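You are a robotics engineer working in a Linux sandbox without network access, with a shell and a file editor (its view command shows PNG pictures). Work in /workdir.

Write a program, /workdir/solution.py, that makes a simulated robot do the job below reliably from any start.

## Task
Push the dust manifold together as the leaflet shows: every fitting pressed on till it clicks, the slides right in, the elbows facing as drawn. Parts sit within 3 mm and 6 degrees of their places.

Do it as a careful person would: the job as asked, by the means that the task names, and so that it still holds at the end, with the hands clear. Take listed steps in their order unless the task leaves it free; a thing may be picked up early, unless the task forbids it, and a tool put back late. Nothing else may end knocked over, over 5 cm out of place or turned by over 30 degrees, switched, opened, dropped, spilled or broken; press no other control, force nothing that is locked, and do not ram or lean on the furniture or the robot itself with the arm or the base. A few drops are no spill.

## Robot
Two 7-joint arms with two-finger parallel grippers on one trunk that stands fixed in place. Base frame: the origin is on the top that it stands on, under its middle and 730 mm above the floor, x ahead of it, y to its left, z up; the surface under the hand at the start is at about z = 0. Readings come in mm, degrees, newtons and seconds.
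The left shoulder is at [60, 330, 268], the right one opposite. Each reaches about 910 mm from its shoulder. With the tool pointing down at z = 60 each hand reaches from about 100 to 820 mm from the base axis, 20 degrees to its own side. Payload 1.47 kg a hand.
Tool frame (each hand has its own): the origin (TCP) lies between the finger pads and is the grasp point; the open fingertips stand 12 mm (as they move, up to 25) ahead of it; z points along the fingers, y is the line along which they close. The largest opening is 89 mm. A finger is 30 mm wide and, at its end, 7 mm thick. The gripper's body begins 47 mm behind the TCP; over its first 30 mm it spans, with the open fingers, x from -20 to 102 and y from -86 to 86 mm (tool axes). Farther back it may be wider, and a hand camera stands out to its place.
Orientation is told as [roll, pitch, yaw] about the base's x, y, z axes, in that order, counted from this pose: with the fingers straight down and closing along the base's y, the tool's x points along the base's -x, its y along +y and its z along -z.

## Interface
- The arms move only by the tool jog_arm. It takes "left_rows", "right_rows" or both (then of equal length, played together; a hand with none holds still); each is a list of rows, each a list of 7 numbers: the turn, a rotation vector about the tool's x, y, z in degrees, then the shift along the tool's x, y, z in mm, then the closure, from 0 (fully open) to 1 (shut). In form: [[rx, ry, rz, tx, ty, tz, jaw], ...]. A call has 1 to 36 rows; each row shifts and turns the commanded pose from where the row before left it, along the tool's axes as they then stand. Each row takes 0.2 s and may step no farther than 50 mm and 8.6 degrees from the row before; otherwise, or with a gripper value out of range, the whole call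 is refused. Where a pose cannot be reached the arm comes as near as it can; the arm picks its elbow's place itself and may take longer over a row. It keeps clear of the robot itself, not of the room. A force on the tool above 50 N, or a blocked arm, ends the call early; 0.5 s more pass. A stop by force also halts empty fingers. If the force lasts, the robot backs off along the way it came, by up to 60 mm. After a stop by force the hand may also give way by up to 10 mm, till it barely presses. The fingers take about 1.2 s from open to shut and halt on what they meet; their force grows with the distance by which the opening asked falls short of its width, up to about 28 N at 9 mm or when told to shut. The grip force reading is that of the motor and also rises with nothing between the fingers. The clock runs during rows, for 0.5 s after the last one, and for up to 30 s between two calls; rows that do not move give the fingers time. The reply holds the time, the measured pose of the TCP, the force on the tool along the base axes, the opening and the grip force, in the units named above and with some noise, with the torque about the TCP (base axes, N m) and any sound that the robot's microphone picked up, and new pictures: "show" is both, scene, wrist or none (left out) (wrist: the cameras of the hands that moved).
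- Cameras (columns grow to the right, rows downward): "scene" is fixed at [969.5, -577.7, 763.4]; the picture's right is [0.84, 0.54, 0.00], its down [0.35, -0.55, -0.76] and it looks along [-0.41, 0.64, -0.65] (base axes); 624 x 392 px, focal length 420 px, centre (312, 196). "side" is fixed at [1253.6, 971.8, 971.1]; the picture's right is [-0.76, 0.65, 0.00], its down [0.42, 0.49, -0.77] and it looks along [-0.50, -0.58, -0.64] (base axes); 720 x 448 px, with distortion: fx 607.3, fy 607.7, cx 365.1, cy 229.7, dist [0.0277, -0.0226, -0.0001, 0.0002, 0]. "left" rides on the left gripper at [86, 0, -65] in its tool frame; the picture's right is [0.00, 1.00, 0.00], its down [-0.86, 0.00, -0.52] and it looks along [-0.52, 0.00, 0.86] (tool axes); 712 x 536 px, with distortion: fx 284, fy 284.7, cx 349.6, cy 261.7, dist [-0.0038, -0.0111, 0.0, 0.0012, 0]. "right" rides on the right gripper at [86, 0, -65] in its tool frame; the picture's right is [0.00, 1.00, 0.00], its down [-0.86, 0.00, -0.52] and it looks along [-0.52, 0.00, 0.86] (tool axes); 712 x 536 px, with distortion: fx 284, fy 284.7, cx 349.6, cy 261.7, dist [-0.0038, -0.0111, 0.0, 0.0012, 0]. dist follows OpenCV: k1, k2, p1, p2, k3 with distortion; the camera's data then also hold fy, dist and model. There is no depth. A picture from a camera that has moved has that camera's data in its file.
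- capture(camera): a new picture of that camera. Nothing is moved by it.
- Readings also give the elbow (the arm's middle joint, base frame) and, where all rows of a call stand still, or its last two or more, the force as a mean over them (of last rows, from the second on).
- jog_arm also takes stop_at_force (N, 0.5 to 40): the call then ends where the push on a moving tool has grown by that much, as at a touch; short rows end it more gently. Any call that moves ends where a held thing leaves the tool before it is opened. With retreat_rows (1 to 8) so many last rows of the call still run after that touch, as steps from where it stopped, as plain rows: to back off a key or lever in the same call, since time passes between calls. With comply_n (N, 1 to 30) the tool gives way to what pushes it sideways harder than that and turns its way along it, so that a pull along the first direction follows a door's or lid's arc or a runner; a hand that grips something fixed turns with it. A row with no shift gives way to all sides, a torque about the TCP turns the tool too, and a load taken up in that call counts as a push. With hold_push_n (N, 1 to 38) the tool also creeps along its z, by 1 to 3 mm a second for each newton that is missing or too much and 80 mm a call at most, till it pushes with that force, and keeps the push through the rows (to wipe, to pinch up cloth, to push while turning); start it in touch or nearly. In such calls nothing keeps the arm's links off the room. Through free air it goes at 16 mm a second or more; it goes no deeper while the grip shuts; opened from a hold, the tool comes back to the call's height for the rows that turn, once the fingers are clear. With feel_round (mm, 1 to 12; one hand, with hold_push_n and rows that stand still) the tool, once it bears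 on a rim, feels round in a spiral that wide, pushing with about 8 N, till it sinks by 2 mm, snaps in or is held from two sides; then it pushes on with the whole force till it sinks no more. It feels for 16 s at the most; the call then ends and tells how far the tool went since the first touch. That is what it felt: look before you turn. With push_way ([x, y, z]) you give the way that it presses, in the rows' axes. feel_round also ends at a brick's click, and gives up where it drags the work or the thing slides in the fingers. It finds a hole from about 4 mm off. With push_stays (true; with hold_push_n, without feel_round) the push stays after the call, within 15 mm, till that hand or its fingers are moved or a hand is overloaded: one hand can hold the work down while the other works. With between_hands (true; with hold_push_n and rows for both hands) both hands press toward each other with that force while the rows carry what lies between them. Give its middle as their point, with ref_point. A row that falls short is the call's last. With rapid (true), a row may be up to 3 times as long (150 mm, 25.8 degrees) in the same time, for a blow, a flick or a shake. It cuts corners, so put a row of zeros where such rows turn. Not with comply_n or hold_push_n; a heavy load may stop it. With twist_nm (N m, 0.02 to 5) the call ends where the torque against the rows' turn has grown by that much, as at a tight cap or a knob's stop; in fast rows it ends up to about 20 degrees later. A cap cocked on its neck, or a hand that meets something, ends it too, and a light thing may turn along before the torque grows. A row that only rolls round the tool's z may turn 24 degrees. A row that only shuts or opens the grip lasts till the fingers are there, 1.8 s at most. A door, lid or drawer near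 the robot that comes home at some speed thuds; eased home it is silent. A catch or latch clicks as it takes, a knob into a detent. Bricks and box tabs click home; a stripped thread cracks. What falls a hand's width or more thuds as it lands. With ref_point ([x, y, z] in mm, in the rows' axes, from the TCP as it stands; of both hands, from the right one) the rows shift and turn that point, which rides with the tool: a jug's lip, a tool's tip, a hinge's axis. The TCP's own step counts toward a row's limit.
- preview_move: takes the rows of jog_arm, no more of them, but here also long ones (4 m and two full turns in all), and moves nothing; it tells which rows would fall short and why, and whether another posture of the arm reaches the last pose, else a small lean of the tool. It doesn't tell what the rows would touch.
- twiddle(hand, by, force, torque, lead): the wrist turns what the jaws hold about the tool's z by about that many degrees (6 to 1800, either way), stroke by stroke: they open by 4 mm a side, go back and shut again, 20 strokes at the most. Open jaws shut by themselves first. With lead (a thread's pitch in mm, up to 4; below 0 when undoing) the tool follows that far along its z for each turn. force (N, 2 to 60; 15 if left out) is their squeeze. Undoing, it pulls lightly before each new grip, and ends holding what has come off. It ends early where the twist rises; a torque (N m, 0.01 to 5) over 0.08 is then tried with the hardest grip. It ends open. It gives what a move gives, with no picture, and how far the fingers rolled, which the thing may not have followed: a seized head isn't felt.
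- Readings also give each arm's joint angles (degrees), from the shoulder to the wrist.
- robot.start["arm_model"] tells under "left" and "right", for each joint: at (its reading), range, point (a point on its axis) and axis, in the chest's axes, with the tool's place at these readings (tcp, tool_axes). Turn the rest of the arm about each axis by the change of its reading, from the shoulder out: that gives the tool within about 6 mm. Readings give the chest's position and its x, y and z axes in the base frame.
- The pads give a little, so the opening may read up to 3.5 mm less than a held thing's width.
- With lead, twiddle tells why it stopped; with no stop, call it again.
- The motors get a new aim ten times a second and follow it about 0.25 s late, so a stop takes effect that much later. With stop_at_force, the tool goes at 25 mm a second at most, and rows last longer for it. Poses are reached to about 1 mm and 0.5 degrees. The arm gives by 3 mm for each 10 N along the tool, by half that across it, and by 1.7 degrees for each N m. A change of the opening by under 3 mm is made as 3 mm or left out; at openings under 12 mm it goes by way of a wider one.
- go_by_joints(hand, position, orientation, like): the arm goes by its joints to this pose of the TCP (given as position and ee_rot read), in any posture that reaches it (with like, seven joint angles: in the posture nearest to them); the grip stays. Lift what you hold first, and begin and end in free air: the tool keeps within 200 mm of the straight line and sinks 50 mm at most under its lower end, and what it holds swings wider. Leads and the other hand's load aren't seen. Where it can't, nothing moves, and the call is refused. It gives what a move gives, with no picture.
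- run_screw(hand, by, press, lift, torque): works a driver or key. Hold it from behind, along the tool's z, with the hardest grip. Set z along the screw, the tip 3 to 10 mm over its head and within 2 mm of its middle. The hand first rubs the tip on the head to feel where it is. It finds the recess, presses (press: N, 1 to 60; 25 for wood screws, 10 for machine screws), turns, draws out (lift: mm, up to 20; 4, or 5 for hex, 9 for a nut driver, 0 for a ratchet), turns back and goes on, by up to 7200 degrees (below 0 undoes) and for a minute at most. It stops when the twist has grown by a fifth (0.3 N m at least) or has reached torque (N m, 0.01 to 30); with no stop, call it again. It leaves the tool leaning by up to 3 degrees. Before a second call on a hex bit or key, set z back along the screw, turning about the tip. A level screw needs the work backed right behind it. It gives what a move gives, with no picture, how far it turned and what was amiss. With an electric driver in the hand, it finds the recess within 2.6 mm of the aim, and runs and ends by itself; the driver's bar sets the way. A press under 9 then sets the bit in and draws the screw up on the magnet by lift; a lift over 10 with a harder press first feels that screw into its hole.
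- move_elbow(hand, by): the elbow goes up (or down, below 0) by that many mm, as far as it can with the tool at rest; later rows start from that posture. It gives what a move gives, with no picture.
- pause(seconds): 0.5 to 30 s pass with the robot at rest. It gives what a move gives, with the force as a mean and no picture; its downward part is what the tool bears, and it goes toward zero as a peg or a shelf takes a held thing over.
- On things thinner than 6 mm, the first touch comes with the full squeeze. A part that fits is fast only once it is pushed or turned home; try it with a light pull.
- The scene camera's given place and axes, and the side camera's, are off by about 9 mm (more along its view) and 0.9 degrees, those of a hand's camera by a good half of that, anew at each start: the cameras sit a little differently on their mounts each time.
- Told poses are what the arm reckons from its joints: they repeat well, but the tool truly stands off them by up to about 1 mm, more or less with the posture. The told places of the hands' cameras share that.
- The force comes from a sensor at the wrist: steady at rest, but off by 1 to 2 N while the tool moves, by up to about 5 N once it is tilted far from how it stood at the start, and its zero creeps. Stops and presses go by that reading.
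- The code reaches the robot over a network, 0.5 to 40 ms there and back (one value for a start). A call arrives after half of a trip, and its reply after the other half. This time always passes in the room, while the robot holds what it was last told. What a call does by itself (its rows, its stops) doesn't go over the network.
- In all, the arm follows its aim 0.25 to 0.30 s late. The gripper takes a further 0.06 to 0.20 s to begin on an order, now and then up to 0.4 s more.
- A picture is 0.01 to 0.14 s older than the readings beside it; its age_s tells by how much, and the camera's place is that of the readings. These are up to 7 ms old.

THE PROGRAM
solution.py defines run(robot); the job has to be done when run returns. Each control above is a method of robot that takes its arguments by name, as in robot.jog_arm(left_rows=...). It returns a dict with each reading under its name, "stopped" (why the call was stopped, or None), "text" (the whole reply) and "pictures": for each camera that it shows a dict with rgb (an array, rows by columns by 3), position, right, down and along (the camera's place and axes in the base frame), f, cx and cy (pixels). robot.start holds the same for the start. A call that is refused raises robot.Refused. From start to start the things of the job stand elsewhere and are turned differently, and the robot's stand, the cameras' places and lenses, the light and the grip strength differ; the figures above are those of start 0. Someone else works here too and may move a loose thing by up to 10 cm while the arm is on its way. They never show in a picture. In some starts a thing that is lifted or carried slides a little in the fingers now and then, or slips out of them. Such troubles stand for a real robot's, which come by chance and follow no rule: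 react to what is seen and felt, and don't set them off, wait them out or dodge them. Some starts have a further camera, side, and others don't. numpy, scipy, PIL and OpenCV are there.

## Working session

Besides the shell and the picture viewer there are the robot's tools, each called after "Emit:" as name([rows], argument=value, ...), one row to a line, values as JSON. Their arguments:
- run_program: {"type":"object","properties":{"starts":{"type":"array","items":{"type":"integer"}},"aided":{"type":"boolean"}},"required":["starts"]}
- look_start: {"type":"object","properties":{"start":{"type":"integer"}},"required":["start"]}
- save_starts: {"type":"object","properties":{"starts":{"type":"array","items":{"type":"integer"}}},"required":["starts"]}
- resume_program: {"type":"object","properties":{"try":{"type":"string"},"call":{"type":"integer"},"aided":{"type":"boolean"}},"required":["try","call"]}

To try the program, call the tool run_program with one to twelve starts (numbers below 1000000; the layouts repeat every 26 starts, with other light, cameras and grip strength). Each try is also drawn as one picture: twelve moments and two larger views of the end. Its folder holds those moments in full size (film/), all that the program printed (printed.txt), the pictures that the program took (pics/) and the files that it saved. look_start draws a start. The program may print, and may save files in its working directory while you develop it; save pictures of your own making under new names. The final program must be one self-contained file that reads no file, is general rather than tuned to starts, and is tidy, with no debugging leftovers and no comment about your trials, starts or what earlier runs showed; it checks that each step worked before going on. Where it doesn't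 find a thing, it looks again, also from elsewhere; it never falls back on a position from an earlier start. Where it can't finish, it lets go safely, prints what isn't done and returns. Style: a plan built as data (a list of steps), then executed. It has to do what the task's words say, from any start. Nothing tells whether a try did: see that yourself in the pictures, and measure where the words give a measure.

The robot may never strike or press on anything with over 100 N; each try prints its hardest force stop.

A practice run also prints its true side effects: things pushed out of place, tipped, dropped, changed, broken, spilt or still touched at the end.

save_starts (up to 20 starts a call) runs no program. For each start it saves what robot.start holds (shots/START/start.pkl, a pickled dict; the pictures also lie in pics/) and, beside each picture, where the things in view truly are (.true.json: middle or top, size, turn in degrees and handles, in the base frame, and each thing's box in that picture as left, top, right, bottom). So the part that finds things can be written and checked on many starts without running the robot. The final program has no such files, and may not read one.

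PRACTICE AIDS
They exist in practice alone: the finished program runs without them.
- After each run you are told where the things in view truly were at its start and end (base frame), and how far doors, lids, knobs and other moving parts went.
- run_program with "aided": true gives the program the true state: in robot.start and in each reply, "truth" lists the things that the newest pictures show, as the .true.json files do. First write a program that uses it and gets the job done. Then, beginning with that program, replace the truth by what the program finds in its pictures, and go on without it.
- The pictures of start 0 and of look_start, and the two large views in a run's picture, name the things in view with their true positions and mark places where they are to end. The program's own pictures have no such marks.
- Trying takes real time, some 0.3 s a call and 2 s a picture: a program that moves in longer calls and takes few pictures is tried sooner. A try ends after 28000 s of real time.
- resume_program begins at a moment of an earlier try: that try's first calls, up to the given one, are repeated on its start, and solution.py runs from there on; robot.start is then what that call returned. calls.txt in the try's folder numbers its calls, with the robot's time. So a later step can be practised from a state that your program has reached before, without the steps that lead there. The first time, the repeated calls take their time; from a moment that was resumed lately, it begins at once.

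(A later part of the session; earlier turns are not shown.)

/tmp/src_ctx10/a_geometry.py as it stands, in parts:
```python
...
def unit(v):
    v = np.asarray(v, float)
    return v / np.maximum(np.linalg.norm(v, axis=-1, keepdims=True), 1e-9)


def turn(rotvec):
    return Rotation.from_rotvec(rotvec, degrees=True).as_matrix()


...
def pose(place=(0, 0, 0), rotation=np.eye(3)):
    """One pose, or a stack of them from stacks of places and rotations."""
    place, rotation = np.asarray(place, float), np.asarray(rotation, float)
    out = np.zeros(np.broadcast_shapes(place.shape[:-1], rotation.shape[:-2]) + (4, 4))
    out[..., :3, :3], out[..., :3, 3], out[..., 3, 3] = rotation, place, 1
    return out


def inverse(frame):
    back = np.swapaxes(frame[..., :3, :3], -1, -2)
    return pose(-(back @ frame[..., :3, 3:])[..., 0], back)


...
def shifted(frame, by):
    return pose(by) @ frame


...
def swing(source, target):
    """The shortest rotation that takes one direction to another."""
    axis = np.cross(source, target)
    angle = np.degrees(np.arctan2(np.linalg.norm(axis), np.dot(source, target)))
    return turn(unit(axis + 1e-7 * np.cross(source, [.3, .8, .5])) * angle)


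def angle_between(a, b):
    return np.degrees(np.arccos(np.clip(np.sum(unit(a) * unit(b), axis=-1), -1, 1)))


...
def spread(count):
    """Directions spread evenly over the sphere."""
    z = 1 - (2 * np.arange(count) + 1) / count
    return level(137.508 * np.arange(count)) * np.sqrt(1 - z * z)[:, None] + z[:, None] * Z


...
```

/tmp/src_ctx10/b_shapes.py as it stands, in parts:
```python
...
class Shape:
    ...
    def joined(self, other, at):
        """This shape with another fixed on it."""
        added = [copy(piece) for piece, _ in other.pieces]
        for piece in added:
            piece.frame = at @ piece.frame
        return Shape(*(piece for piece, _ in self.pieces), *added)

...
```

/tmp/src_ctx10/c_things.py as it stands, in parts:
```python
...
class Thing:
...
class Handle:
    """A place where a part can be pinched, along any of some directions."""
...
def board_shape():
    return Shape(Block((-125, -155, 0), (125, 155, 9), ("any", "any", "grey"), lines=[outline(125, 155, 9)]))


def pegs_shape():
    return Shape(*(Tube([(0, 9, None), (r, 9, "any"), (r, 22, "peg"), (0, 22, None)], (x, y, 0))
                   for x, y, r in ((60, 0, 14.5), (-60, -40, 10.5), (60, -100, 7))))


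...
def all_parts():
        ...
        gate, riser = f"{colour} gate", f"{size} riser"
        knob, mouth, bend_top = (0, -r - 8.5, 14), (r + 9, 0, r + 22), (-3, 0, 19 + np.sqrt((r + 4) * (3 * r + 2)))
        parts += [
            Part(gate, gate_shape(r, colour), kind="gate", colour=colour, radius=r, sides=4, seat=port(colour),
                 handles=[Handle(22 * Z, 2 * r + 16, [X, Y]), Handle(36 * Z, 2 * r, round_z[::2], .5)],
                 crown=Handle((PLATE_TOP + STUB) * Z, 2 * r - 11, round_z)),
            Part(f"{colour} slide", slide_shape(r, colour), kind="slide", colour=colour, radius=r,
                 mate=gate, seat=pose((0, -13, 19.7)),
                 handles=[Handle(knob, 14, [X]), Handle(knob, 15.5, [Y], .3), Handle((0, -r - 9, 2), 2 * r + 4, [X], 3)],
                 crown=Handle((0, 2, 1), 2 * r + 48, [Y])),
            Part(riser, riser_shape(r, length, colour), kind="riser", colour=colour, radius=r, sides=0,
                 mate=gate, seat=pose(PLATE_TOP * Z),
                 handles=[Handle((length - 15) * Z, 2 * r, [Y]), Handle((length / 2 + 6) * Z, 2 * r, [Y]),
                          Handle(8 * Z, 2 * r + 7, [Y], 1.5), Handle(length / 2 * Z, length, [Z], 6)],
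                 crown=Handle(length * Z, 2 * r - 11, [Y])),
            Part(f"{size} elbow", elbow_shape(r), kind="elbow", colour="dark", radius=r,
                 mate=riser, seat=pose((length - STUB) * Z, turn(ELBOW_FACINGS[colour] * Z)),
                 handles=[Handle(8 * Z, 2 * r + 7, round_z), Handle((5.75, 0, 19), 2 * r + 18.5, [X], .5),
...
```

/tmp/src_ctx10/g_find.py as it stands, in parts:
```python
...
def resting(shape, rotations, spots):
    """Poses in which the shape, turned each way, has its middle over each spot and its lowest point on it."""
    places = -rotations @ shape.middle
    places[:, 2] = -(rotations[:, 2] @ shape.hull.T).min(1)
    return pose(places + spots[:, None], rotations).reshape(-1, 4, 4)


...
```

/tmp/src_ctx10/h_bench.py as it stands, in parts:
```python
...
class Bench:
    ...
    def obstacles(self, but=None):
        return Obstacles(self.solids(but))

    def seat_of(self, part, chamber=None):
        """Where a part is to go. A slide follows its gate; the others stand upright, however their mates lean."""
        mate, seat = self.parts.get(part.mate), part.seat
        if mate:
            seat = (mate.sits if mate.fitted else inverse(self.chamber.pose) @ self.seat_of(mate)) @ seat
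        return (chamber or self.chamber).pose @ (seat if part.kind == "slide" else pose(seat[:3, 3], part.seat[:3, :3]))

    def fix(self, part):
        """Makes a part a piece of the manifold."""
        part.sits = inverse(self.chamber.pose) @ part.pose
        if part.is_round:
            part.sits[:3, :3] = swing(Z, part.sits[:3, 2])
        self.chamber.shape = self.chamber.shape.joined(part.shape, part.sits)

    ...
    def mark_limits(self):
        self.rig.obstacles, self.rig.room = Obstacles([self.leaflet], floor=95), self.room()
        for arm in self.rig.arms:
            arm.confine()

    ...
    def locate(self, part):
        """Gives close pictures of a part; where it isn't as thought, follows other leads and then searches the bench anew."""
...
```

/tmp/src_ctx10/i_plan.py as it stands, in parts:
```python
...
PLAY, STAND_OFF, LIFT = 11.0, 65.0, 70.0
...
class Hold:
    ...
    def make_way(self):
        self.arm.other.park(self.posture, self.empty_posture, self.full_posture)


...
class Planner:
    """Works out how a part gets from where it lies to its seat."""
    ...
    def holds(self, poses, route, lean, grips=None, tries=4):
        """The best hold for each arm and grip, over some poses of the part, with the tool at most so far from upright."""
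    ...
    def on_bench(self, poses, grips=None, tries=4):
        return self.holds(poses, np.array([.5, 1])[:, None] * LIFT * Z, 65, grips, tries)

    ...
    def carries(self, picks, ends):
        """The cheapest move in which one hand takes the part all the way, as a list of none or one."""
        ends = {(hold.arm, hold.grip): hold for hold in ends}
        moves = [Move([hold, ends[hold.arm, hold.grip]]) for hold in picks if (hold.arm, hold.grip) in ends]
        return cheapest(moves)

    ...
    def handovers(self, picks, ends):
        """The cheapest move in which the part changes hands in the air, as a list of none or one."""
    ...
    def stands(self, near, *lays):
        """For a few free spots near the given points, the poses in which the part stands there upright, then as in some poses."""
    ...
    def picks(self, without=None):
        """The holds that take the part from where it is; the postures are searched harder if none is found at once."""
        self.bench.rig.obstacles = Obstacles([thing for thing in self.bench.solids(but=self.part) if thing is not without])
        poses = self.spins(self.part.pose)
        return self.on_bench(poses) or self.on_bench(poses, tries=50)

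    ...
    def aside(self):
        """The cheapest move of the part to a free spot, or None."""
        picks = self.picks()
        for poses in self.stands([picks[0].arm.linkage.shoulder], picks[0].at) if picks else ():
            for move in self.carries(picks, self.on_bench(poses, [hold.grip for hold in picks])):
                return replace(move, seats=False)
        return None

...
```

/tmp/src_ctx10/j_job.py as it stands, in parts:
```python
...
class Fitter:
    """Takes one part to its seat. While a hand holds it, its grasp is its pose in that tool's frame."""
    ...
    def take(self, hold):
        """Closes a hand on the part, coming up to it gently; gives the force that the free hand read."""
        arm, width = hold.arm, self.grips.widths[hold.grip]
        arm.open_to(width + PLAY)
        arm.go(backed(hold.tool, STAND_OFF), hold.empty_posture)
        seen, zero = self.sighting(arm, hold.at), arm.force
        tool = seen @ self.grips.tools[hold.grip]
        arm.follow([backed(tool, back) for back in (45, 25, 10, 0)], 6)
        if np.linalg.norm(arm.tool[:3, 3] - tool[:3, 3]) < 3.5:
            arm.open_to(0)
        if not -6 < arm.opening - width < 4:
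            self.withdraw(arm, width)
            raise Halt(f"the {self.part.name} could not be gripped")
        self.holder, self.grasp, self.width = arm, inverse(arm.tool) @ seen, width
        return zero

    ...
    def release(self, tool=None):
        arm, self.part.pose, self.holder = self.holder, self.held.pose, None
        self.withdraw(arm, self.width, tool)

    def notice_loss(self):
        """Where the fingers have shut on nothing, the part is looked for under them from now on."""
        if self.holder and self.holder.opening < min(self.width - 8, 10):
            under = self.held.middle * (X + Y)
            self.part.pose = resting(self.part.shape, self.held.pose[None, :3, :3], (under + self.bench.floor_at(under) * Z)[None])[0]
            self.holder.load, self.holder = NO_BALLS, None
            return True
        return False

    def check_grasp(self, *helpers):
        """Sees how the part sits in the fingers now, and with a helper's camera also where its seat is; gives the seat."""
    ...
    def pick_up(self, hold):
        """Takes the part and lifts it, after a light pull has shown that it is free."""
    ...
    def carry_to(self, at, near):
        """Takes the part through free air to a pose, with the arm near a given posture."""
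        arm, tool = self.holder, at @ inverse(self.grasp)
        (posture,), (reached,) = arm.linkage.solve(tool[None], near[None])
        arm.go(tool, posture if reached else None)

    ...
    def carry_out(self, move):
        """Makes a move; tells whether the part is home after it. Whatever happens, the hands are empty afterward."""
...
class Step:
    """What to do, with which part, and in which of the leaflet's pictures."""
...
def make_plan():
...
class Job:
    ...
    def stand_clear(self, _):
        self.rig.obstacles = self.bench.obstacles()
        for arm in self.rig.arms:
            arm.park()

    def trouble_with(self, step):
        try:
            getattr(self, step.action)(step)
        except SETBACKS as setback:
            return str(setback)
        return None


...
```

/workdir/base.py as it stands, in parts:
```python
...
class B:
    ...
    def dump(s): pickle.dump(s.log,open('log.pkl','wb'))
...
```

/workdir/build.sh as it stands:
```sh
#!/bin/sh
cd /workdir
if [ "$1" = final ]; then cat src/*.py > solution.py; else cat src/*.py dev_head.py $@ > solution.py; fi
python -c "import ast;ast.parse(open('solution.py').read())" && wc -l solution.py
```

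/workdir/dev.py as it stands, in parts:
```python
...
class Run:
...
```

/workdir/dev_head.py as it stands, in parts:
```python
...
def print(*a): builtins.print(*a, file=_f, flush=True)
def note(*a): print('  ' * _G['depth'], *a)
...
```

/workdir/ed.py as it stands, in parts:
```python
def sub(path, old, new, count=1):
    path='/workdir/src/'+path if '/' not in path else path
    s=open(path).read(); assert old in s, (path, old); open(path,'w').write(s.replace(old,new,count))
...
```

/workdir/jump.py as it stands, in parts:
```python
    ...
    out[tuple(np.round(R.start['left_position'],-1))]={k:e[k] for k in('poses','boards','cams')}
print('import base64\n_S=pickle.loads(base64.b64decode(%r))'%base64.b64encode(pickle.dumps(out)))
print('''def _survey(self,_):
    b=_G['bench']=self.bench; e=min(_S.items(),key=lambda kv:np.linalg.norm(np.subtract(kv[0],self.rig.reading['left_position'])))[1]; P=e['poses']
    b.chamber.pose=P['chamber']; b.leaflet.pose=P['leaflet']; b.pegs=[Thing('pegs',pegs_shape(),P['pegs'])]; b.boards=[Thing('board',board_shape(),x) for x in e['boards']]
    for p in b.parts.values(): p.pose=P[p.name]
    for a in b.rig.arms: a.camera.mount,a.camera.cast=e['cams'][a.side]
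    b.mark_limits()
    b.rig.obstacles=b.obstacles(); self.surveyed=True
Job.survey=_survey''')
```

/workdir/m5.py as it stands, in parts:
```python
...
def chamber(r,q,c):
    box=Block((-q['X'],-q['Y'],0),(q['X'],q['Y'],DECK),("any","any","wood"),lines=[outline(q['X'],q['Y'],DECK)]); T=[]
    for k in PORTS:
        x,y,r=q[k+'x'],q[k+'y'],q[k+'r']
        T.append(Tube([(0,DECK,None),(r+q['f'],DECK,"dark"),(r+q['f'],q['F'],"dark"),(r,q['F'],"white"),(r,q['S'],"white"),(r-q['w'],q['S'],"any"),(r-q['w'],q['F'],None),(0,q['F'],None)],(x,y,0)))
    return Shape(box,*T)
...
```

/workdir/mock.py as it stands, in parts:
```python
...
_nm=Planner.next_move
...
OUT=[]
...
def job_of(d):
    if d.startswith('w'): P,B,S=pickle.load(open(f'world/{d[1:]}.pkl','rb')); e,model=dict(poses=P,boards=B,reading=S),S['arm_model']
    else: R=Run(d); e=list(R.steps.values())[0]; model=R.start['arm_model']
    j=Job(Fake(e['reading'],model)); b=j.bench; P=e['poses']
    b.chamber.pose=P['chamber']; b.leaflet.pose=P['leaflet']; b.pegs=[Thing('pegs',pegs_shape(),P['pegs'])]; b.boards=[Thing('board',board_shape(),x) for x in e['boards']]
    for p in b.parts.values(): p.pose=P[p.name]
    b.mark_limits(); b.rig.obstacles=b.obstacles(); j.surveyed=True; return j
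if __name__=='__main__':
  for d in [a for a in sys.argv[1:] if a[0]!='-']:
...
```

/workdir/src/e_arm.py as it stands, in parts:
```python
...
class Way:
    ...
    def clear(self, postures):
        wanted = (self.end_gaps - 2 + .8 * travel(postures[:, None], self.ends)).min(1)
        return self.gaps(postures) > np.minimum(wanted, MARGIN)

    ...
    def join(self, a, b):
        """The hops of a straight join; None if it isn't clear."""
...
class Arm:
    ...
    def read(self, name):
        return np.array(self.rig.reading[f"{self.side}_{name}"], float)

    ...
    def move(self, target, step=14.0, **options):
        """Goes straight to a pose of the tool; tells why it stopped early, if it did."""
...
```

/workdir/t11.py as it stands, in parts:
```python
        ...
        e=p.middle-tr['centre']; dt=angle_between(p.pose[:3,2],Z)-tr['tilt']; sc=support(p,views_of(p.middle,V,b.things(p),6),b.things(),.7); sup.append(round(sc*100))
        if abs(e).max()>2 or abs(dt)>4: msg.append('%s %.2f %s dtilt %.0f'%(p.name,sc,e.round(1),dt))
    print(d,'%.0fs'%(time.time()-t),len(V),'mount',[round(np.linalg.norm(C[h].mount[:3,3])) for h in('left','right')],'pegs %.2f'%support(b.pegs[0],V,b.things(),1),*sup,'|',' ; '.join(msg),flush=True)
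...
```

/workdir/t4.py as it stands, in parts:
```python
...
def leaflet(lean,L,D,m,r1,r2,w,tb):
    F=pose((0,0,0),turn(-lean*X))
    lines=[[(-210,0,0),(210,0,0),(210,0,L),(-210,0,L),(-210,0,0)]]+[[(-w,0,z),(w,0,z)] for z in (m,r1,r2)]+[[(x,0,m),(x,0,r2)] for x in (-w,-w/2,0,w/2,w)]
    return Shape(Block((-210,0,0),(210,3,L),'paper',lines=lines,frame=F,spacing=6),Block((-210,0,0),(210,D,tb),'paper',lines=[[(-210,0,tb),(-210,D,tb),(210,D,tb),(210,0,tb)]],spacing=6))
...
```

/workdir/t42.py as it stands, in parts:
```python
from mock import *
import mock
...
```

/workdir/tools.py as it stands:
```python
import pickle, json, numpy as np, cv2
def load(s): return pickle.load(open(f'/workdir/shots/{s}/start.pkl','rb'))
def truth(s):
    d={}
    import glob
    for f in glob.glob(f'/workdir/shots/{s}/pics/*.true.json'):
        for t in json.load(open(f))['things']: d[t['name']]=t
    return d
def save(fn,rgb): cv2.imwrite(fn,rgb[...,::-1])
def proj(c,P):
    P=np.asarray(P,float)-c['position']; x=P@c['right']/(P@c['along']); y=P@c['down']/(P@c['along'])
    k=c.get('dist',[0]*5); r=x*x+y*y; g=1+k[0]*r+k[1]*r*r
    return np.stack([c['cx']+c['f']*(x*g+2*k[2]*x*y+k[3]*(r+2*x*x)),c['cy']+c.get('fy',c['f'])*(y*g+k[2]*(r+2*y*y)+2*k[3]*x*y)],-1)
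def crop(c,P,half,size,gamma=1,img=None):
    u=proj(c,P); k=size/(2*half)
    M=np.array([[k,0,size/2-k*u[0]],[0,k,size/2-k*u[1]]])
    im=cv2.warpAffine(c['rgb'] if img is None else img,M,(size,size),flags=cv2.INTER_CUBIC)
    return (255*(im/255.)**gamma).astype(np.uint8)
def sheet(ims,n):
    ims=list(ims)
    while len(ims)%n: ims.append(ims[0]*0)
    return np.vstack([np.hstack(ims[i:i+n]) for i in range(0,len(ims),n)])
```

```bash
cd /workdir && export OMP_NUM_THREADS=1 OPENBLAS_NUM_THREADS=1 && cat > t63.py <<'P'
from mock import *
def lays(part):
    H=part.shape.hull; ch=ConvexHull(H); com=part.shape.points.mean(0) if part.kind!='slide' else None
    if com is None:
        r=part.radius; vb=(2*r+4.5)*(2*r+34.4)*4.2; vk=14*15*17.3
        com=(vb*np.array([0,0,2.1])+vk*np.array([0,-r-8.5,12.8]))/(vb+vk)
    D=spread(3000); ups=[]
    # local minima of the height of the centre of mass
    h=lambda U:(U@com)-(H@U.T).min(0)
    U=D.copy(); rng=np.random.default_rng(0); U=U[rng.choice(len(U),300,replace=False)]
    for s in [.1]*40+[.03]*60+[.01]*60:
        V=unit(U+rng.normal(0,s,U.shape)); ok=h(V)<h(U); U[ok]=V[ok]
    out=[]
    for u in U:
        if part.is_round: u=np.array([np.hypot(*u[:2]),0,u[2]])
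        elif part.kind=='slide': u=np.array([abs(u[0]),u[1],u[2]])
        elif part.kind=='elbow': u=np.array([u[0],abs(u[1]),u[2]])
        elif part.kind=='gate': u=np.array([abs(u[0]),u[1],u[2]])
        for o in out:
            if angle_between(o[0],u)<9: o[1]+=1; break
        else: out.append([u,1])
    return sorted(out,key=lambda o:-o[1])
if __name__=='__main__':
  j=job_of(sys.argv[1]); b=j.bench; names=[a.replace('_',' ') for a in sys.argv[2:]]
  order=[s.part for s in make_plan() if s.part]
  for name in order:
    p=b.parts[name]
    if name in names:
        spot=p.middle*(X+Y)+9*Z
        keep={q:q.pose for q in b.loose if q is not p}
        for q in keep: q.pose=None
        for u,n in lays(p):
            if n<3: continue
            res=[]
            for yaw in (0,120,240):
                p.pose=resting(p.shape,(turn(yaw*Z)@swing(u,Z))[None],spot[None])[0]; chain=[]
                for k in range(4):
                    P=Planner(b,p); m=_nm(P) if 0 else mock_nm(P)
                    tag=''
                    if m is None: m=P.aside(); tag='a'
                    if m is None: chain.append('NONE'); break
                    chain.append('%s%s%.0f(%.0f)'%(tag,'H' if len(m.holds)>2 else '',P.grips.widths[m.holds[0].grip],m.cost))
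                    if m.seats: break
                    p.pose=m.holds[-1].at
                else: chain.append('LOOP')
                res.append('>'.join(chain))
            print(name,'up',u.round(2),'tilt %.0f'%angle_between(u,Z),'%d%%'%(n/3),'|',' ; '.join(res),flush=True)
        for q,x in keep.items(): q.pose=x
    p.pose=b.seat_of(p); b.fix(p)
P
sed -i 's/^from mock import \*/from mock import *\nimport mock; mock_nm=mock._nm/' t63.py
(python t63.py 032_start166 blue_slide red_slide adaptor cap > m1.txt 2>&1 & python t63.py 032_start166 blue_gate red_gate small_riser large_riser small_elbow large_elbow > m2.txt 2>&1; wait); cat m1.txt m2.txt
```

```text
adaptor up [ 0.99  0.   -0.17] tilt 100 84% | 36(6) ; 36(4) ; 36(4)
adaptor up [0. 0. 1.] tilt 0 12% | 36(1) ; 36(1) ; 36(1)
adaptor up [ 0.  0. -1.] tilt 180 3% | H52(4) ; H52(4) ; H52(4)
cap up [1. 0. 0.] tilt 90 42% | 42(5) ; 42(4) ; 42(6)
cap up [ 0.  0. -1.] tilt 180 34% | H42(5) ; H42(5) ; H42(5)
cap up [0. 0. 1.] tilt 0 23% | 42(2) ; 42(2) ; 42(2)
blue slide up [0. 0. 1.] tilt 0 30% | 14(3) ; 14(5) ; 14(4)
blue slide up [ 0.91  0.   -0.42] tilt 115 28% | NONE ; NONE ; NONE
blue slide up [ 0.   -0.38 -0.92] tilt 158 23% | H29(9)>14(2) ; H29(11)>14(2) ; H29(11)>14(2)
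blue slide up [ 0.    1.   -0.07] tilt 94 4% | H29(11)>14(2) ; H29(11)>14(2) ; H29(8)
blue slide up [ 0.31 -0.    0.95] tilt 18 2% | 14(3) ; 14(3) ; 14(5)
blue slide up [1.   0.   0.07] tilt 86 2% | 16(11)>14(2) ; 16(8)>14(2) ; a16(5)>a16(6)>a16(8)>a16(8)>LOOP
blue slide up [ 0.99  0.   -0.13] tilt 97 2% | a16(10)>a16(9)>a16(9)>a16(9)>LOOP ; a16(7)>a16(9)>a16(9)>a16(9)>LOOP ; a16(9)>a16(9)>a16(9)>a16(9)>LOOP
blue slide up [ 0.78 -0.    0.62] tilt 51 1% | 16(7)>14(2) ; 14(5) ; 16(6)>14(2)
blue slide up [0.46 0.   0.89] tilt 27 1% | 14(4) ; 14(3) ; 16(5)>14(2)
blue slide up [ 0.31 -0.31 -0.9 ] tilt 154 1% | H29(12) ; H29(11)>14(2) ; H29(11)
blue slide up [ 0.59 -0.22 -0.77] tilt 141 1% | H29(11)>14(2) ; H29(10) ; H29(13)
red slide up [0. 0. 1.] tilt 0 35% | 14(2) ; 14(2) ; 14(2)
red slide up [ 0.   -0.29 -0.96] tilt 163 28% | H44(8) ; H44(8) ; H44(9)
red slide up [ 0.74 -0.   -0.67] tilt 132 12% | NONE ; H44(11) ; NONE
red slide up [ 0.43 -0.16 -0.89] tilt 152 8% | H44(8) ; H44(8) ; H44(8)
red slide up [ 0.    1.   -0.07] tilt 94 3% | H44(9) ; H44(9) ; H44(9)
red slide up [ 0.23 -0.    0.97] tilt 14 2% | 14(2) ; 14(2) ; 14(2)
red slide up [ 0.21 -0.23 -0.95] tilt 162 2% | H44(8) ; H44(8) ; H44(8)
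red slide up [0.6 0.  0.8] tilt 37 2% | 14(3) ; 14(3) ; 14(3)
red slide up [ 0.62 -0.07 -0.78] tilt 141 1% | H44(11) ; H44(8) ; NONE
red slide up [ 0.96  0.   -0.28] tilt 106 1% | a16(6)>a16(7)>a16(7)>a16(7)>LOOP ; a16(4)>a16(4)>a16(4)>a16(4)>LOOP ; a16(4)>a16(4)>a16(4)>a16(4)>LOOP
red slide up [ 1.    0.   -0.05] tilt 93 1% | 16(10)>14(2) ; 16(9)>14(2) ; a16(3)>16(9)>14(2)
red slide up [0.89 0.   0.45] tilt 63 1% | 14(6) ; 14(5) ; 14(6)
blue gate up [ 1.  0. -0.] tilt 90 24% | 41(3) ; H41(4) ; H41(4)
blue gate up [0. 1. 0.] tilt 90 11% | 41(4) ; H41(4) ; 41(7)>41(1)
blue gate up [ 0. -1. -0.] tilt 90 11% | 41(5) ; H41(4) ; H41(4)
blue gate up [ 0. -0.  1.] tilt 0 11% | 41(1) ; 41(1) ; 41(1)
blue gate up [ 0.87  0.   -0.5 ] tilt 120 10% | 41(7) ; H41(4) ; H41(4)
blue gate up [ 0.    0.86 -0.51] tilt 121 7% | H41(4) ; H41(4) ; H41(4)
blue gate up [ 0.   -0.86 -0.51] tilt 121 7% | H41(4) ; H41(4) ; H41(4)
blue gate up [ 0.  0. -1.] tilt 180 6% | H41(4) ; H41(4) ; H41(4)
blue gate up [0.98 0.   0.2 ] tilt 78 3% | 41(3) ; 41(7)>41(1) ; 41(7)>41(1)
blue gate up [0.   0.95 0.3 ] tilt 72 2% | 41(3) ; 41(3) ; 41(4)
blue gate up [ 0.   -0.95  0.31] tilt 72 1% | 41(3) ; H41(4) ; 41(7)>41(1)
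red gate up [ 0. -0. -1.] tilt 180 27% | H56(4) ; H56(4) ; H56(4)
red gate up [0. 0. 1.] tilt 0 22% | 56(1) ; 56(0) ; 56(1)
red gate up [ 1.  0. -0.] tilt 90 12% | 56(6) ; 40(5) ; 56(5)
red gate up [ 0.87 -0.   -0.5 ] tilt 120 7% | H56(3) ; H56(3) ; H56(3)
red gate up [ 0. -1. -0.] tilt 90 5% | H56(2) ; 56(5) ; 56(5)>56(1)
red gate up [0. 1. 0.] tilt 90 5% | 56(4) ; 56(6)>56(1) ; 56(5)
red gate up [ 0.   -0.86 -0.51] tilt 121 5% | H56(3) ; H56(3) ; H56(3)
red gate up [ 0.96 -0.    0.29] tilt 73 4% | 56(3) ; 56(2) ; 56(3)
red gate up [ 0.    0.86 -0.51] tilt 120 3% | H56(3) ; H56(3) ; H56(3)
red gate up [0.   0.97 0.25] tilt 75 3% | 56(3) ; 56(3) ; 56(4)
red gate up [ 0.   -0.95  0.31] tilt 72 2% | 56(3) ; 56(2) ; 56(2)
small riser up [ 1.    0.   -0.08] tilt 95 88% | 25(5) ; 25(4) ; 25(5)
small riser up [0. 0. 1.] tilt 0 8% | 25(1) ; 25(1) ; 25(1)
small riser up [ 0.  0. -1.] tilt 180 2% | H32(4) ; H32(4) ; H32(4)
large riser up [ 1.    0.   -0.04] tilt 92 88% | 40(5) ; 40(4) ; 40(3)
large riser up [0. 0. 1.] tilt 0 7% | 40(1) ; 40(1) ; 40(1)
large riser up [ 0.  0. -1.] tilt 180 4% | H40(4) ; H40(4) ; H40(4)
small elbow up [-0.    1.   -0.05] tilt 93 37% | H28(7) ; H32(5) ; H32(4)
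small elbow up [ 0.16  0.96 -0.21] tilt 102 27% | H32(5) ; H32(4) ; H32(4)
small elbow up [-0.88  0.02  0.48] tilt 61 14% | 32(4) ; 32(4) ; 32(3)
small elbow up [0. 0. 1.] tilt 0 8% | 28(3) ; 44(3) ; 44(2)
small elbow up [-0.84  0.25  0.48] tilt 61 3% | 32(4) ; 32(3) ; 32(3)
small elbow up [-0.53  0.78  0.33] tilt 71 2% | 32(4) ; H32(4) ; 32(6)
small elbow up [ 0.36  0.88 -0.3 ] tilt 108 1% | H32(4) ; H32(5) ; H32(4)
small elbow up [-0.34  0.92  0.2 ] tilt 78 1% | 32(6) ; H32(5) ; 32(6)
small elbow up [-0.77  0.44  0.46] tilt 62 1% | 32(4) ; 32(4) ; 32(4)
small elbow up [ 0.56  0.76 -0.33] tilt 109 1% | H32(4) ; H32(5) ; H32(4)
large elbow up [ 0.16  0.97 -0.2 ] tilt 102 37% | H47(4) ; H47(4) ; H47(4)
large elbow up [ 0.01  1.   -0.06] tilt 93 25% | H47(4) ; H47(4) ; H58(4)
large elbow up [-0.88  0.02  0.48] tilt 61 16% | 47(3) ; 47(4) ; 47(5)
large elbow up [-0.  0.  1.] tilt 0 10% | 43(2) ; 43(3) ; 43(2)
large elbow up [-1.  0.  0.] tilt 90 3% | 47(4) ; 47(6) ; H47(4)
large elbow up [-0.84  0.26  0.48] tilt 61 2% | 47(2) ; 47(3) ; 43(6)
large elbow up [-0.28  0.95  0.18] tilt 80 1% | 47(5) ; 47(4) ; 47(5)
large elbow up [-0.67  0.6   0.44] tilt 64 1% | 47(2) ; 47(3) ; 47(5)
```

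```bash
cd /workdir && export OMP_NUM_THREADS=1 OPENBLAS_NUM_THREADS=1 && python - <<'P'
from ed import sub
sub('src/c_things.py','''Handle((0, -r - 9, 2), 2 * r + 4, [X], 3)],
''','''Handle((0, -r - 9, 2), 2 * r + 4, [X], 3),
                          *(Handle((side * (r - 3), r + 4, 2.1), 4.2, [Z], 5) for side in (-1, 1))],
''')
sub('src/j_job.py','if not -6 < arm.opening - width < 4:','if not max(width - 6, 1) < arm.opening < width + 4:')
sub('src/j_job.py','self.holder.opening < min(self.width - 8, 10)','self.holder.opening < np.clip(self.width - 8, 1, 10)')
P
(python t63.py 032_start166 blue_slide > m1.txt 2>&1 & python t63.py 032_start166 red_slide yellow_slide > m2.txt 2>&1; wait); cat m1.txt m2.txt; grep -l "RESUME\|resume" *.py; ls runs | tail -30 | tr '\n' ' '
```

```text
blue slide up [0. 0. 1.] tilt 0 30% | 14(3) ; 14(5) ; 14(4)
blue slide up [ 0.91  0.   -0.42] tilt 115 28% | H4(7) ; H4(6) ; H4(6)
blue slide up [ 0.   -0.38 -0.92] tilt 158 23% | H29(9)>14(2) ; H29(11)>14(2) ; H29(11)>14(2)
blue slide up [ 0.    1.   -0.07] tilt 94 4% | H4(6) ; H4(6) ; H4(6)
blue slide up [ 0.31 -0.    0.95] tilt 18 2% | 14(3) ; 14(3) ; 14(5)
blue slide up [1.   0.   0.07] tilt 86 2% | H4(6) ; H4(6) ; H4(6)
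blue slide up [ 0.99  0.   -0.13] tilt 97 2% | H4(6) ; H4(6) ; H4(6)
blue slide up [ 0.78 -0.    0.62] tilt 51 1% | 16(7)>14(2) ; 14(5) ; 16(6)>14(2)
blue slide up [0.46 0.   0.89] tilt 27 1% | 14(4) ; 14(3) ; 16(5)>14(2)
blue slide up [ 0.31 -0.31 -0.9 ] tilt 154 1% | H29(12) ; H29(11)>14(2) ; H29(11)
blue slide up [ 0.59 -0.22 -0.77] tilt 141 1% | H4(8) ; H4(9) ; H29(13)
yellow slide up [0. 0. 1.] tilt 0 33% | 14(2) ; 14(2) ; 14(2)
yellow slide up [ 0.   -0.33 -0.94] tilt 160 26% | H36(9)>14(2) ; H36(10)>14(2) ; H36(10)>14(2)
yellow slide up [ 0.83 -0.   -0.56] tilt 124 22% | H4(8) ; H4(7) ; H4(7)
yellow slide up [ 0.28 -0.    0.96] tilt 17 3% | 14(3) ; 14(2) ; 14(2)
yellow slide up [ 0.    1.   -0.07] tilt 94 3% | H4(6) ; H4(6) ; H4(6)
yellow slide up [ 0.5  -0.19 -0.85] tilt 148 2% | H36(9) ; H36(9) ; H36(11)
yellow slide up [ 1.    0.   -0.05] tilt 93 1% | H4(6) ; H4(6) ; H4(6)
yellow slide up [0.75 0.   0.66] tilt 48 1% | 14(5) ; 14(4) ; 16(6)>14(3)
yellow slide up [ 0.23 -0.28 -0.93] tilt 159 1% | H36(8) ; H36(11)>14(2) ; H36(9)>14(2)
yellow slide up [ 0.94  0.   -0.33] tilt 109 1% | H4(7) ; H4(6) ; H4(6)
red slide up [0. 0. 1.] tilt 0 35% | 14(2) ; 14(2) ; 14(2)
red slide up [ 0.   -0.29 -0.96] tilt 163 28% | H44(8) ; H44(8) ; H44(9)
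red slide up [ 0.74 -0.   -0.67] tilt 132 12% | H4(7) ; H4(7) ; H4(8)
red slide up [ 0.43 -0.16 -0.89] tilt 152 8% | H44(8) ; H44(8) ; H44(8)
red slide up [ 0.    1.   -0.07] tilt 94 3% | H4(6) ; H4(6) ; H4(6)
red slide up [ 0.23 -0.    0.97] tilt 14 2% | 14(2) ; 14(2) ; 14(2)
red slide up [ 0.21 -0.23 -0.95] tilt 162 2% | H44(8) ; H44(8) ; H44(8)
red slide up [0.6 0.  0.8] tilt 37 2% | 14(3) ; 14(3) ; 14(3)
red slide up [ 0.62 -0.07 -0.78] tilt 141 1% | H4(8) ; H44(8) ; H4(9)
red slide up [ 0.96  0.   -0.28] tilt 106 1% | H4(6) ; H4(6) ; H4(6)
red slide up [ 1.    0.   -0.05] tilt 93 1% | H4(6) ; H4(6) ; H4(6)
red slide up [0.89 0.   0.45] tilt 63 1% | 14(6) ; 14(5) ; 14(6)
dev_head.py
solution.py
023_start150 023_start151 023_start152 023_start155 024_start104 024_start130 025_start104 025_start130 026_start139 026_start147 026_start153 026_start154 027_start104 027_start130 028_start156 028_start157 028_start158 028_start159 029_start157 029_start159 030_start156 030_start159 031_start160 031_start161 031_start162 031_start163 032_start164 032_start166 032_start167 032_start168 
```

```bash
cd /workdir && export OMP_NUM_THREADS=1 OPENBLAS_NUM_THREADS=1 && cat > mkres.py <<'P'
# mkres.py run  pic-number|step_name  [extra.py]  -> r0.py ; prints the call to resume from
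from dev import *
import sys,base64
R=Run(sys.argv[1]); k=sys.argv[2]; e=R.pics[int(k)] if k.isdigit() else R.steps[k.replace('_',' ')]
S={x:e[x] for x in('poses','boards','fitted','cams','arms','part','calls')}; S['start']={k:v for k,v in R.start.items() if k!='truth'}; S['reading']=e['reading']
open('r0.py','w').write('''
import base64
_S = pickle.loads(base64.b64decode(%r))
def resumed(robot):
    class Shim:
        Refused = robot.Refused
        start = dict(_S['start'])
        def __getattr__(s, n): return getattr(robot, n)
    job = Job(Shim()); b = job.bench; P = _S['poses']; _G['bench'] = b; _G['calls'] = _S['calls']
    b.chamber.pose = P['chamber']; b.leaflet.pose = P['leaflet']; b.pegs = [Thing('pegs', pegs_shape(), P['pegs'])]
    b.boards = [Thing('board', board_shape(), x) for x in _S['boards']]
    b.mark_limits()
    for p in b.parts.values():
        p.pose = P[p.name]
        if p.name in _S['fitted']: p.sits = _S['fitted'][p.name]; b.chamber.shape = b.chamber.shape.joined(p.shape, p.sits)
    b.rig.reading = _S['reading']
    for a in b.rig.arms:
        a.camera.mount, a.camera.cast = _S['cams'][a.side]; a.aim, a.jaw, a.parked = _S['arms'][a.side]
    b.rig.obstacles = b.obstacles(); job.surveyed = True
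    pickle.dump(dict(kind='start', start=_S['start']), _p)
    return job
'''%base64.b64encode(pickle.dumps(S)))
print('resume', R.dir.split('/')[-1], 'call', e['calls'], 'part', e['part'], 'fitted', list(e['fitted']))
P
cat > r1.py <<'P'

def tumble(job, name, up):
    """practice only: leaves a part in an awkward lay"""
    b = job.bench; p = b.parts[name]; b.locate(p); f = Fitter(b, p); picks = f.planner.picks()
    for poses in f.planner.stands([picks[0].arm.linkage.shoulder], pose(rotation=swing(unit(np.array(up, float)), Z))):
        if angle_between(poses[0][2, :3], np.array(up, float)) > 3: continue
        for lift in (0, 8, 16, 26):
            ends = f.planner.holds(shifted(poses, lift * Z), np.array([.5, 1])[:, None] * LIFT * Z, 100, [h.grip for h in picks])
            for m in f.planner.carries(picks, ends):
                f.pick_up(m.holds[0]); h = m.holds[1]; h.make_way(); f.carry_to(shifted(h.at, LIFT * Z), h.full_posture); f.check_grasp()
                f.holder.move(shifted(h.at, 2 * Z) @ inverse(f.grasp), step=5, stop_at_force=4); f.release(); note('TUMBLED', name, lift); return
    note('could not tumble')
def _run(robot):
    job = resumed(robot)
    for name, up in TODO:
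        if up is not None:
            try: tumble(job, name, up)
            except Halt as e: note('tumble halted', e)
        print('RESULT', name, job.trouble_with(Step(0, 'fit', name)))
    job.stand_clear(None)
P
python mkres.py 032_start166 78; echo "TODO=[('blue slide',None),('yellow slide',(.4,-.2,-.89)),('red slide',(.8,0,-.6))]" > r2.py; ./build.sh r0.py r1.py r2.py; sed -n '360,363p' runs/032_start166/calls.txt
```

```text
resume 032_start166 call 362 part blue slide fitted ['cap', 'adaptor', 'red gate', 'yellow gate', 'blue gate']
2617 solution.py
360 568.0 s capture
361 571.7 s go_by_joints
362 571.7 s capture
363 575.6 s go_by_joints
```

Emit:
resume_program(try="032_start166", call=362, aided=true)

```text
start 166: the program ran to its end; ended at 919 s after 278 calls; force stops 0; side effects: none; picture: runs/033_start166/film.png
truly, at the start (base frame, mm): dust manifold chamber middle [460.0, 130.0, 39.0], turned 90.0 degrees; red gate slide middle [642.0, -101.0, 20.0], turned -173.0 degrees; yellow gate slide middle [640.0, -301.0, 20.0], turned -43.0 degrees; blue gate slide middle [664.0, -195.0, 17.0], turned -146.0 degrees; red blast gate middle [535.0, -102.0, 31.0], turned 81.0 degrees; large riser pipe middle [374.0, 410.0, 31.0], turned -171.0 degrees; large pipe elbow middle [468.0, 512.0, 29.0], turned 24.0 degrees; yellow blast gate middle [397.0, -306.0, 31.0], turned 163.0 degrees; medium riser pipe middle [458.0, 342.0, 27.0], turned -96.0 degrees; medium pipe elbow middle [562.0, 367.0, 26.0], turned 110.0 degrees; blue blast gate middle [546.0, -266.0, 31.0], turned 5.0 degrees; small riser pipe middle [657.0, 387.0, 19.0], turned -96.0 degrees; small pipe elbow middle [642.0, 470.0, 23.0], turned 94.0 degrees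; green blanking cap middle [406.0, -79.0, 19.0], turned 116.0 degrees; vacuum hose adaptor middle [378.0, -159.0, 31.0], turned 91.0 degrees; pipe fitting board middle [496.0, 444.0, 11.0], turned 83.0 degrees
truly, at the end (base frame, mm): dust manifold chamber middle [459.0, 130.0, 39.0], turned 90.0 degrees; red gate slide middle [514.0, 29.0, 93.0], turned 90.0 degrees; yellow gate slide middle [514.0, 134.0, 93.0], turned 90.0 degrees; blue gate slide middle [515.0, 234.0, 93.0], turned 90.0 degrees; red blast gate middle [501.0, 29.0, 85.0], turned 90.0 degrees; large riser pipe middle [374.0, 410.0, 31.0], turned -171.0 degrees; large pipe elbow middle [468.0, 512.0, 29.0], turned 24.0 degrees; yellow blast gate middle [501.0, 134.0, 85.0], turned 90.0 degrees; medium riser pipe middle [458.0, 342.0, 27.0], turned -96.0 degrees; medium pipe elbow middle [562.0, 367.0, 26.0], turned 110.0 degrees; blue blast gate middle [502.0, 234.0, 85.0], turned 90.0 degrees; small riser pipe middle [657.0, 387.0, 19.0], turned -96.0 degrees; small pipe elbow middle [642.0, 470.0, 23.0], turned 94.0 degrees; green blanking cap middle [407.0, 80.0, 73.0], turned -143.0 degrees; vacuum hose adaptor middle [407.0, 190.0, 96.0], turned -47.0 degrees
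```

```bash
cd /workdir; grep -v "^ *\. #\|manifold_in\|> check_grasp\|> sighting" runs/033_start166/log.txt | cut -c1-200; grep "leant\|w [0-9]\.[0-9] " runs/033_start166/log.txt | cut -c1-160 | head -20
```

```text
 > fit blue slide
   > confirm blue slide
     < confirm 0.06 0.09 0.48 0.48 0.48 True err [-0.5  1.8 -0.7] tilt 113.2/113 yaw -40.4/-35.0 
   > next_move
     < next_move  6.2 r4/23 r4/29 l14/61 l14/15 
   > pick_up 
       < sighting 0.67 [-0.  -0.1  0.2] [-0.  0. -0.] 
       !! HALT check_grasp the blue slide slipped out of the fingers 
   > let_go
   > confirm blue slide
     < confirm 0.10 0.03 0.43 0.42 0.42 True err [-0.3  1.4 -1.1] tilt 113.0/113 yaw -15.2/-10.0 
   > next_move
     < next_move  7.1 r4/23 r4/29 l14/61 l14/15 
   > pick_up 
       < sighting 0.57 [-0.1  0.1 -0.4] [ 0.1  0.2 -0. ] 
       < check_grasp 0.37 0.39 [ 0.  -0.1 -0.1] [-0.1 -0.1  0.1] err [-0.5  1.6 -1.3] tilt 112.8/113 yaw -15.6/-10.0 
   > hand_over 
       < check_grasp 0.36 0.37 [-0. -0. -0.] [-0.   0.1 -0. ] err [-0.7 -0.1 -1.1] tilt 61.7/62 yaw -58.6/-63.0 
       < sighting 0.43 0.60 [1.2 1.8 2.5] [ 1.6  0.9 -2.4] 
       < check_grasp 0.48 0.48 [ 0.  -1.4 -2.2] [-1.5 -0.   0. ] err [-1.2 -0.  -0.5] tilt 60.9/62 yaw -63.8/-63.0 
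   > seat 
     > call_helper 
       < call_helper  angle 98 
     > slide_in 
         < check_grasp 0.52 0.54 0.30 0.41 0.47 0.40 0.40 [-0.3  0.2  0.5] [-0.5 -0.1 -0.3] err [-0.3  0.   0.6] tilt 0.5/1 yaw 89.8/90.0 
   > inspect 
     < inspect 0.47 0.53 0.52 0.54 0.55 0.7 mm 0.4 deg [-0.5 -0.  -0.4] err [0.4 0.8 0.1] tilt 0.3/1 yaw 89.8/90.0 
   < fit   cpu 8
RESULT blue slide None
 > confirm yellow slide
   < confirm 0.72 True err [0.8 1.2 0.2] tilt 0.5/0 yaw -42.9/-43.0 
 could not tumble
 > fit yellow slide
   > confirm yellow slide
     < confirm 0.73 True err [1.1 1.3 0.2] tilt 0.4/0 yaw -42.9/-43.0 
   > next_move
     < next_move  2.2 r14/15 r14/15 
   > pick_up 
       < sighting 0.66 [-0.4 -0.4 -0.3] [-0.2  0.1 -0. ] 
       < check_grasp 0.40 0.40 [ 0.  -0.7 -0.2] [ 0.1 -0.   0. ] err [ 0.7  0.1 -0.8] tilt 0.4/0 yaw -42.8/-43.0 
   > seat 
     !! HALT seat the right arm fell short: stopped (right hand): the held thing left the tool; the commanded pose is now the measured one 
   > let_go
   > confirm yellow slide
     < confirm 0.14 0.02 0.59 0.59 0.59 True err [-0.1  0.6  0.4] tilt 0.5/0 yaw 36.5/36.0 
   > next_move
     < next_move  1.5 l14/1 l14/0 
   > pick_up 
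       < sighting 0.60 [-0.5  0.  -0.1] [-0.1  0.  -0.1] 
       < check_grasp 0.42 0.43 [-0.   0.8  0.3] [ 1.8  0.  -0. ] err [-0.3  0.7 -0.1] tilt 1.3/0 yaw 36.3/36.0 
   > seat 
     > call_helper 
       < call_helper  angle 89 
     > slide_in 
         < check_grasp 0.42 0.35 0.47 0.47 0.40 0.29 0.50 0.50 [-0.4 -0.7 -0.2] [-1.6  0.5 -0.3] err [-0.5  0.3  0.1] tilt 1.9/1 yaw 90.0/90.0 
   > inspect 
     < inspect 0.45 0.44 0.55 0.58 0.6 mm 0.4 deg [-0.2 -0.3 -0.4] err [ 0.2 -0.7  0.2] tilt 0.3/0 yaw 90.3/90.0 
   < fit   cpu 5
RESULT yellow slide None
 > confirm red slide
   < confirm 0.71 True err [0.1 0.9 0. ] tilt 0.5/0 yaw -172.8/-173.0 
 could not tumble
 > fit red slide
   > confirm red slide
     < confirm 0.70 True err [0.  0.8 0.1] tilt 0.5/0 yaw -172.7/-173.0 
   > next_move
     < next_move  1.6 r14/0 r14/0 
   > pick_up 
       < sighting 0.71 [-0.  -0.2 -0.2] [-0.   0.1 -0. ] 
       < check_grasp 0.52 0.52 [-0.1  0.3  0.1] [-0.4  0.  -0.2] err [-0.4  1.1 -0.6] tilt 0.5/0 yaw -172.9/-172.0 
   > seat 
     > call_helper 
       < call_helper  angle 96 
     > slide_in 
         < check_grasp 0.35 0.20 0.46 0.46 0.37 0.29 0.46 0.46 [ 0.2  0.6 -0.7] [-0.2  0.3  0.6] err [ 0.7  0.5 -0.9] tilt 0.5/0 yaw 90.9/91.0 
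   > inspect 
     < inspect 0.37 0.35 0.39 0.27 0.60 0.61 1.0 mm 0.4 deg [-0.2 -0.  -1. ] err [-0.4  0.2 -0.4] tilt 0.6/0 yaw 90.3/90.0 
   < fit   cpu 5
RESULT red slide None
 > stand_clear 
real 282 cpu 20 calls 640 pics 41
     . #363 575s go_ r [479.5, -88.7, 136.1] F [-1.0, -0.3, 0.0] w 0.0  dq 6 
     . #365 581s go_ r [525.6, -160.6, 125.5] F [0.4, 0.3, -0.2] w 0.0  dq 3 
     . #367 584s go_ r [491.7, -130.7, 140.0] F [-0.1, 0.1, 0.0] w 0.0  dq 1 
     . #376 598s jog r [494.4, -136.2, 45.8] F [0.2, 0.4, 0.1] w 4.1   
     . #377 599s jog r [494.3, -136.0, 49.6] F [0.4, 0.4, -0.7] w 4.1   
     . #378 601s jog r [494.8, -136.0, 109.2] F [0.4, 0.1, -0.1] w 0.0   STOP stopped in row 10 (right hand): the held thing left the tool; the commanded pose i
     . #379 603s go_ r [506.1, -87.9, 136.8] F [-1.2, -0.2, 0.1] w 0.0  dq 1 
     . #381 609s go_ r [551.4, -159.3, 125.1] F [0.3, 0.3, -0.1] w 0.0  dq 0 
     . #383 613s go_ r [518.2, -127.5, 139.9] F [0.3, 0.1, -0.2] w 0.0  dq 1 
     . #392 628s jog r [478.1, -173.5, 45.3] F [0.1, 0.3, -0.1] w 4.1   
     . #393 629s jog r [478.5, -173.8, 49.5] F [0.2, 0.5, -0.2] w 4.1   
     . #394 631s jog r [478.3, -174.4, 116.0] F [0.3, 0.0, -0.7] w 4.1   
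     . #396 633s go_ r [488.9, -183.4, 139.0] F [0.5, 0.2, -0.4] w 4.1  dq 0 
     . #397 634s go_ r [498.5, -191.3, 164.0] F [0.6, 0.2, -0.4] w 4.1  dq 1 
     . #398 636s go_ r [507.3, -199.1, 189.8] F [0.4, 0.4, -0.3] w 4.1  dq 2 
     . #399 637s go_ r [515.8, -208.0, 216.1] F [0.6, 0.5, -0.7] w 4.1  dq 0 
     . #488 742s go_ r [610.2, 95.5, 157.5] F [-2.4, 0.9, -0.1] w 0.0  dq 9 STOP stopped (right hand): the held thing left the tool; the commanded pose is now t
     . #489 744s go_ r [342.1, -121.8, 788.7] F [-0.1, 0.5, -0.7] w 0.0  dq 9 
       . #509 778s go_ r [354.9, -146.3, 809.4] F [-0.4, 0.1, -0.4] w 0.0  dq 0 
       . #510 779s go_ r [585.1, -92.1, 574.8] F [0.7, 0.7, -0.4] w 0.0  dq 2 
```

```bash
cd /workdir && export OMP_NUM_THREADS=1 OPENBLAS_NUM_THREADS=1 && sed -i 's/for lift in (0, 8, 16, 26):/for lift in (0, 15, 35, 55, 75):/; s/LIFT \* Z, 100,/LIFT * Z, 135,/' r1.py && python mkres.py 032_start167 blue_slide; echo "TODO=[('blue slide',(0,-.38,-.92)),('yellow slide',(0,-.33,-.94)),('red slide',(0.,-.29,-.96))]" > r2.py; ./build.sh r0.py r1.py r2.py
```

```text
resume 032_start167 call 308 part red gate fitted ['cap', 'adaptor', 'red gate', 'yellow gate', 'blue gate']
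2617 solution.py
```

Emit:
resume_program(try="032_start167", call=308, aided=true)

```text
start 167: the program ran to its end; ended at 761 s after 234 calls; force stops 0; side effects: none; picture: runs/034_start167/film.png
truly, at the start (base frame, mm): dust manifold chamber middle [541.0, 286.0, 39.0], turned 173.0 degrees; red gate slide middle [661.0, 69.0, 20.0], turned 87.0 degrees; yellow gate slide middle [664.0, -119.0, 20.0], turned 10.0 degrees; blue gate slide middle [668.0, -19.0, 20.0], turned -154.0 degrees; red blast gate middle [553.0, -10.0, 31.0], turned 87.0 degrees; large riser pipe middle [618.0, 687.0, 31.0], turned -89.0 degrees; large pipe elbow middle [525.0, 617.0, 30.0], turned 62.0 degrees; yellow blast gate middle [496.0, 84.0, 31.0], turned 72.0 degrees; medium riser pipe middle [471.0, 491.0, 27.0], turned -173.0 degrees; medium pipe elbow middle [531.0, 436.0, 17.0], turned -132.0 degrees; blue blast gate middle [599.0, -97.0, 31.0], turned 45.0 degrees; small riser pipe middle [420.0, 468.0, 23.0], turned 98.0 degrees; small pipe elbow middle [668.0, 615.0, 23.0], turned -116.0 degrees; green blanking cap middle [423.0, 66.0, 19.0], turned 25.0 degrees; vacuum hose adaptor middle [465.0, -12.0, 31.0], turned 79.0 degrees; manifold leaflet middle [252.0, 298.0, 133.0], turned 92.0 degrees
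truly, at the end (base frame, mm): dust manifold chamber middle [541.0, 286.0, 39.0], turned 173.0 degrees; red gate slide middle [647.0, 328.0, 93.0], turned 173.0 degrees; yellow gate slide middle [543.0, 341.0, 93.0], turned 173.0 degrees; blue gate slide middle [444.0, 354.0, 93.0], turned 173.0 degrees; red blast gate middle [645.0, 315.0, 85.0], turned 173.0 degrees; large riser pipe middle [618.0, 687.0, 31.0], turned -89.0 degrees; large pipe elbow middle [525.0, 617.0, 30.0], turned 62.0 degrees; yellow blast gate middle [541.0, 328.0, 85.0], turned 173.0 degrees; medium riser pipe middle [471.0, 491.0, 27.0], turned -173.0 degrees; medium pipe elbow middle [531.0, 436.0, 17.0], turned -132.0 degrees; blue blast gate middle [442.0, 340.0, 85.0], turned 173.0 degrees; small riser pipe middle [420.0, 468.0, 23.0], turned 98.0 degrees; small pipe elbow middle [668.0, 615.0, 23.0], turned -116.0 degrees; green blanking cap middle [584.0, 228.0, 73.0], turned 86.0 degrees; vacuum hose adaptor middle [475.0, 241.0, 96.0], turned -48.0 degrees
```

```bash
cd /workdir; grep "next_move \|HALT\|RESULT\|umble\|TUMB\|< confirm\|leant\|REFUS" runs/034_start167/log.txt | cut -c1-160
```

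```text
   < confirm 0.63 0.62 True err [ 1.1 -0.8  0.1] tilt 0.3/0 yaw -154.2/-154.0 
 could not tumble
     < confirm 0.63 0.61 True err [ 1.1 -0.6  0.2] tilt 0.7/0 yaw -154.2/-154.0 
     < next_move  3.2 l14/15 l14/15 
RESULT blue slide None
   < confirm 0.70 True err [ 1.  -0.9  0.1] tilt 0.3/0 yaw 9.7/10.0 
 could not tumble
     < confirm 0.71 True err [ 1.  -0.9  0.3] tilt 0.3/0 yaw 9.6/10.0 
     < next_move  4.2 l14/30 l14/30 
RESULT yellow slide None
   < confirm 0.65 True err [ 0.1 -0.6  0.1] tilt 0.4/0 yaw 86.7/87.0 
 could not tumble
     < confirm 0.66 True err [ 0.2 -0.5  0.1] tilt 0.4/0 yaw 86.7/87.0 
     < next_move  2.0 l14/0 l14/0 
RESULT red slide None
```

```bash
cd /workdir && export OMP_NUM_THREADS=1 OPENBLAS_NUM_THREADS=1 && cat > r1.py <<'P'

def tumble(job, name, up):
    """practice only: leaves a part in an awkward lay"""
    b = job.bench; p = b.parts[name]; b.locate(p); f = Fitter(b, p); picks = f.planner.picks(); up = unit(np.array(up, float))
    for poses in f.planner.stands([a.linkage.shoulder for a in b.rig.arms], pose(rotation=swing(up, Z))):
        if angle_between(poses[0][2, :3], up) > 3: continue
        ends = f.planner.on_bench(poses)
        for m in f.planner.carries(picks, ends) or f.planner.handovers(picks, ends):
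            f.carry_out(replace(m, seats=False)); note('TUMBLED', name); return
    note('could not tumble')
def _run(robot):
    job = resumed(robot)
    for name, up in TODO:
        if up is not None:
            try: tumble(job, name, up)
            except Halt as e: note('tumble halted', e)
        print('RESULT', name, job.trouble_with(Step(0, 'fit', name)))
    job.stand_clear(None)
P
cat > t64.py <<'P'
from mock import *
note=print
exec(open('r1.py').read()); exec(open('r2.py').read())
j=job_of('032_start167'); b=j.bench
for n in ['adaptor','cap','blue gate','yellow gate','red gate']: p=b.parts[n]; p.pose=b.seat_of(p); b.fix(p)
for n,u in TODO: tumble(j,n,u); print(angle_between(b.parts[n].pose[:3,2],Z), j.trouble_with(Step(0,'fit',n)), OUT); OUT.clear()
P
python t64.py
```

```text
TUMBLED blue slide
157.55724663470542 None ['10.3 REST l29/23 l29/57 r16/76 r16/30']
TUMBLED yellow slide
160.65567072787854 None ['11.0 r36/11 r36/87 l14/79 l14/15']
TUMBLED red slide
163.19130837379282 None ['8.5 r44/28 r44/82 l14/70 l14/15']
```

```bash
cd /workdir && ./build.sh r0.py r1.py r2.py
```

```text
2615 solution.py
```

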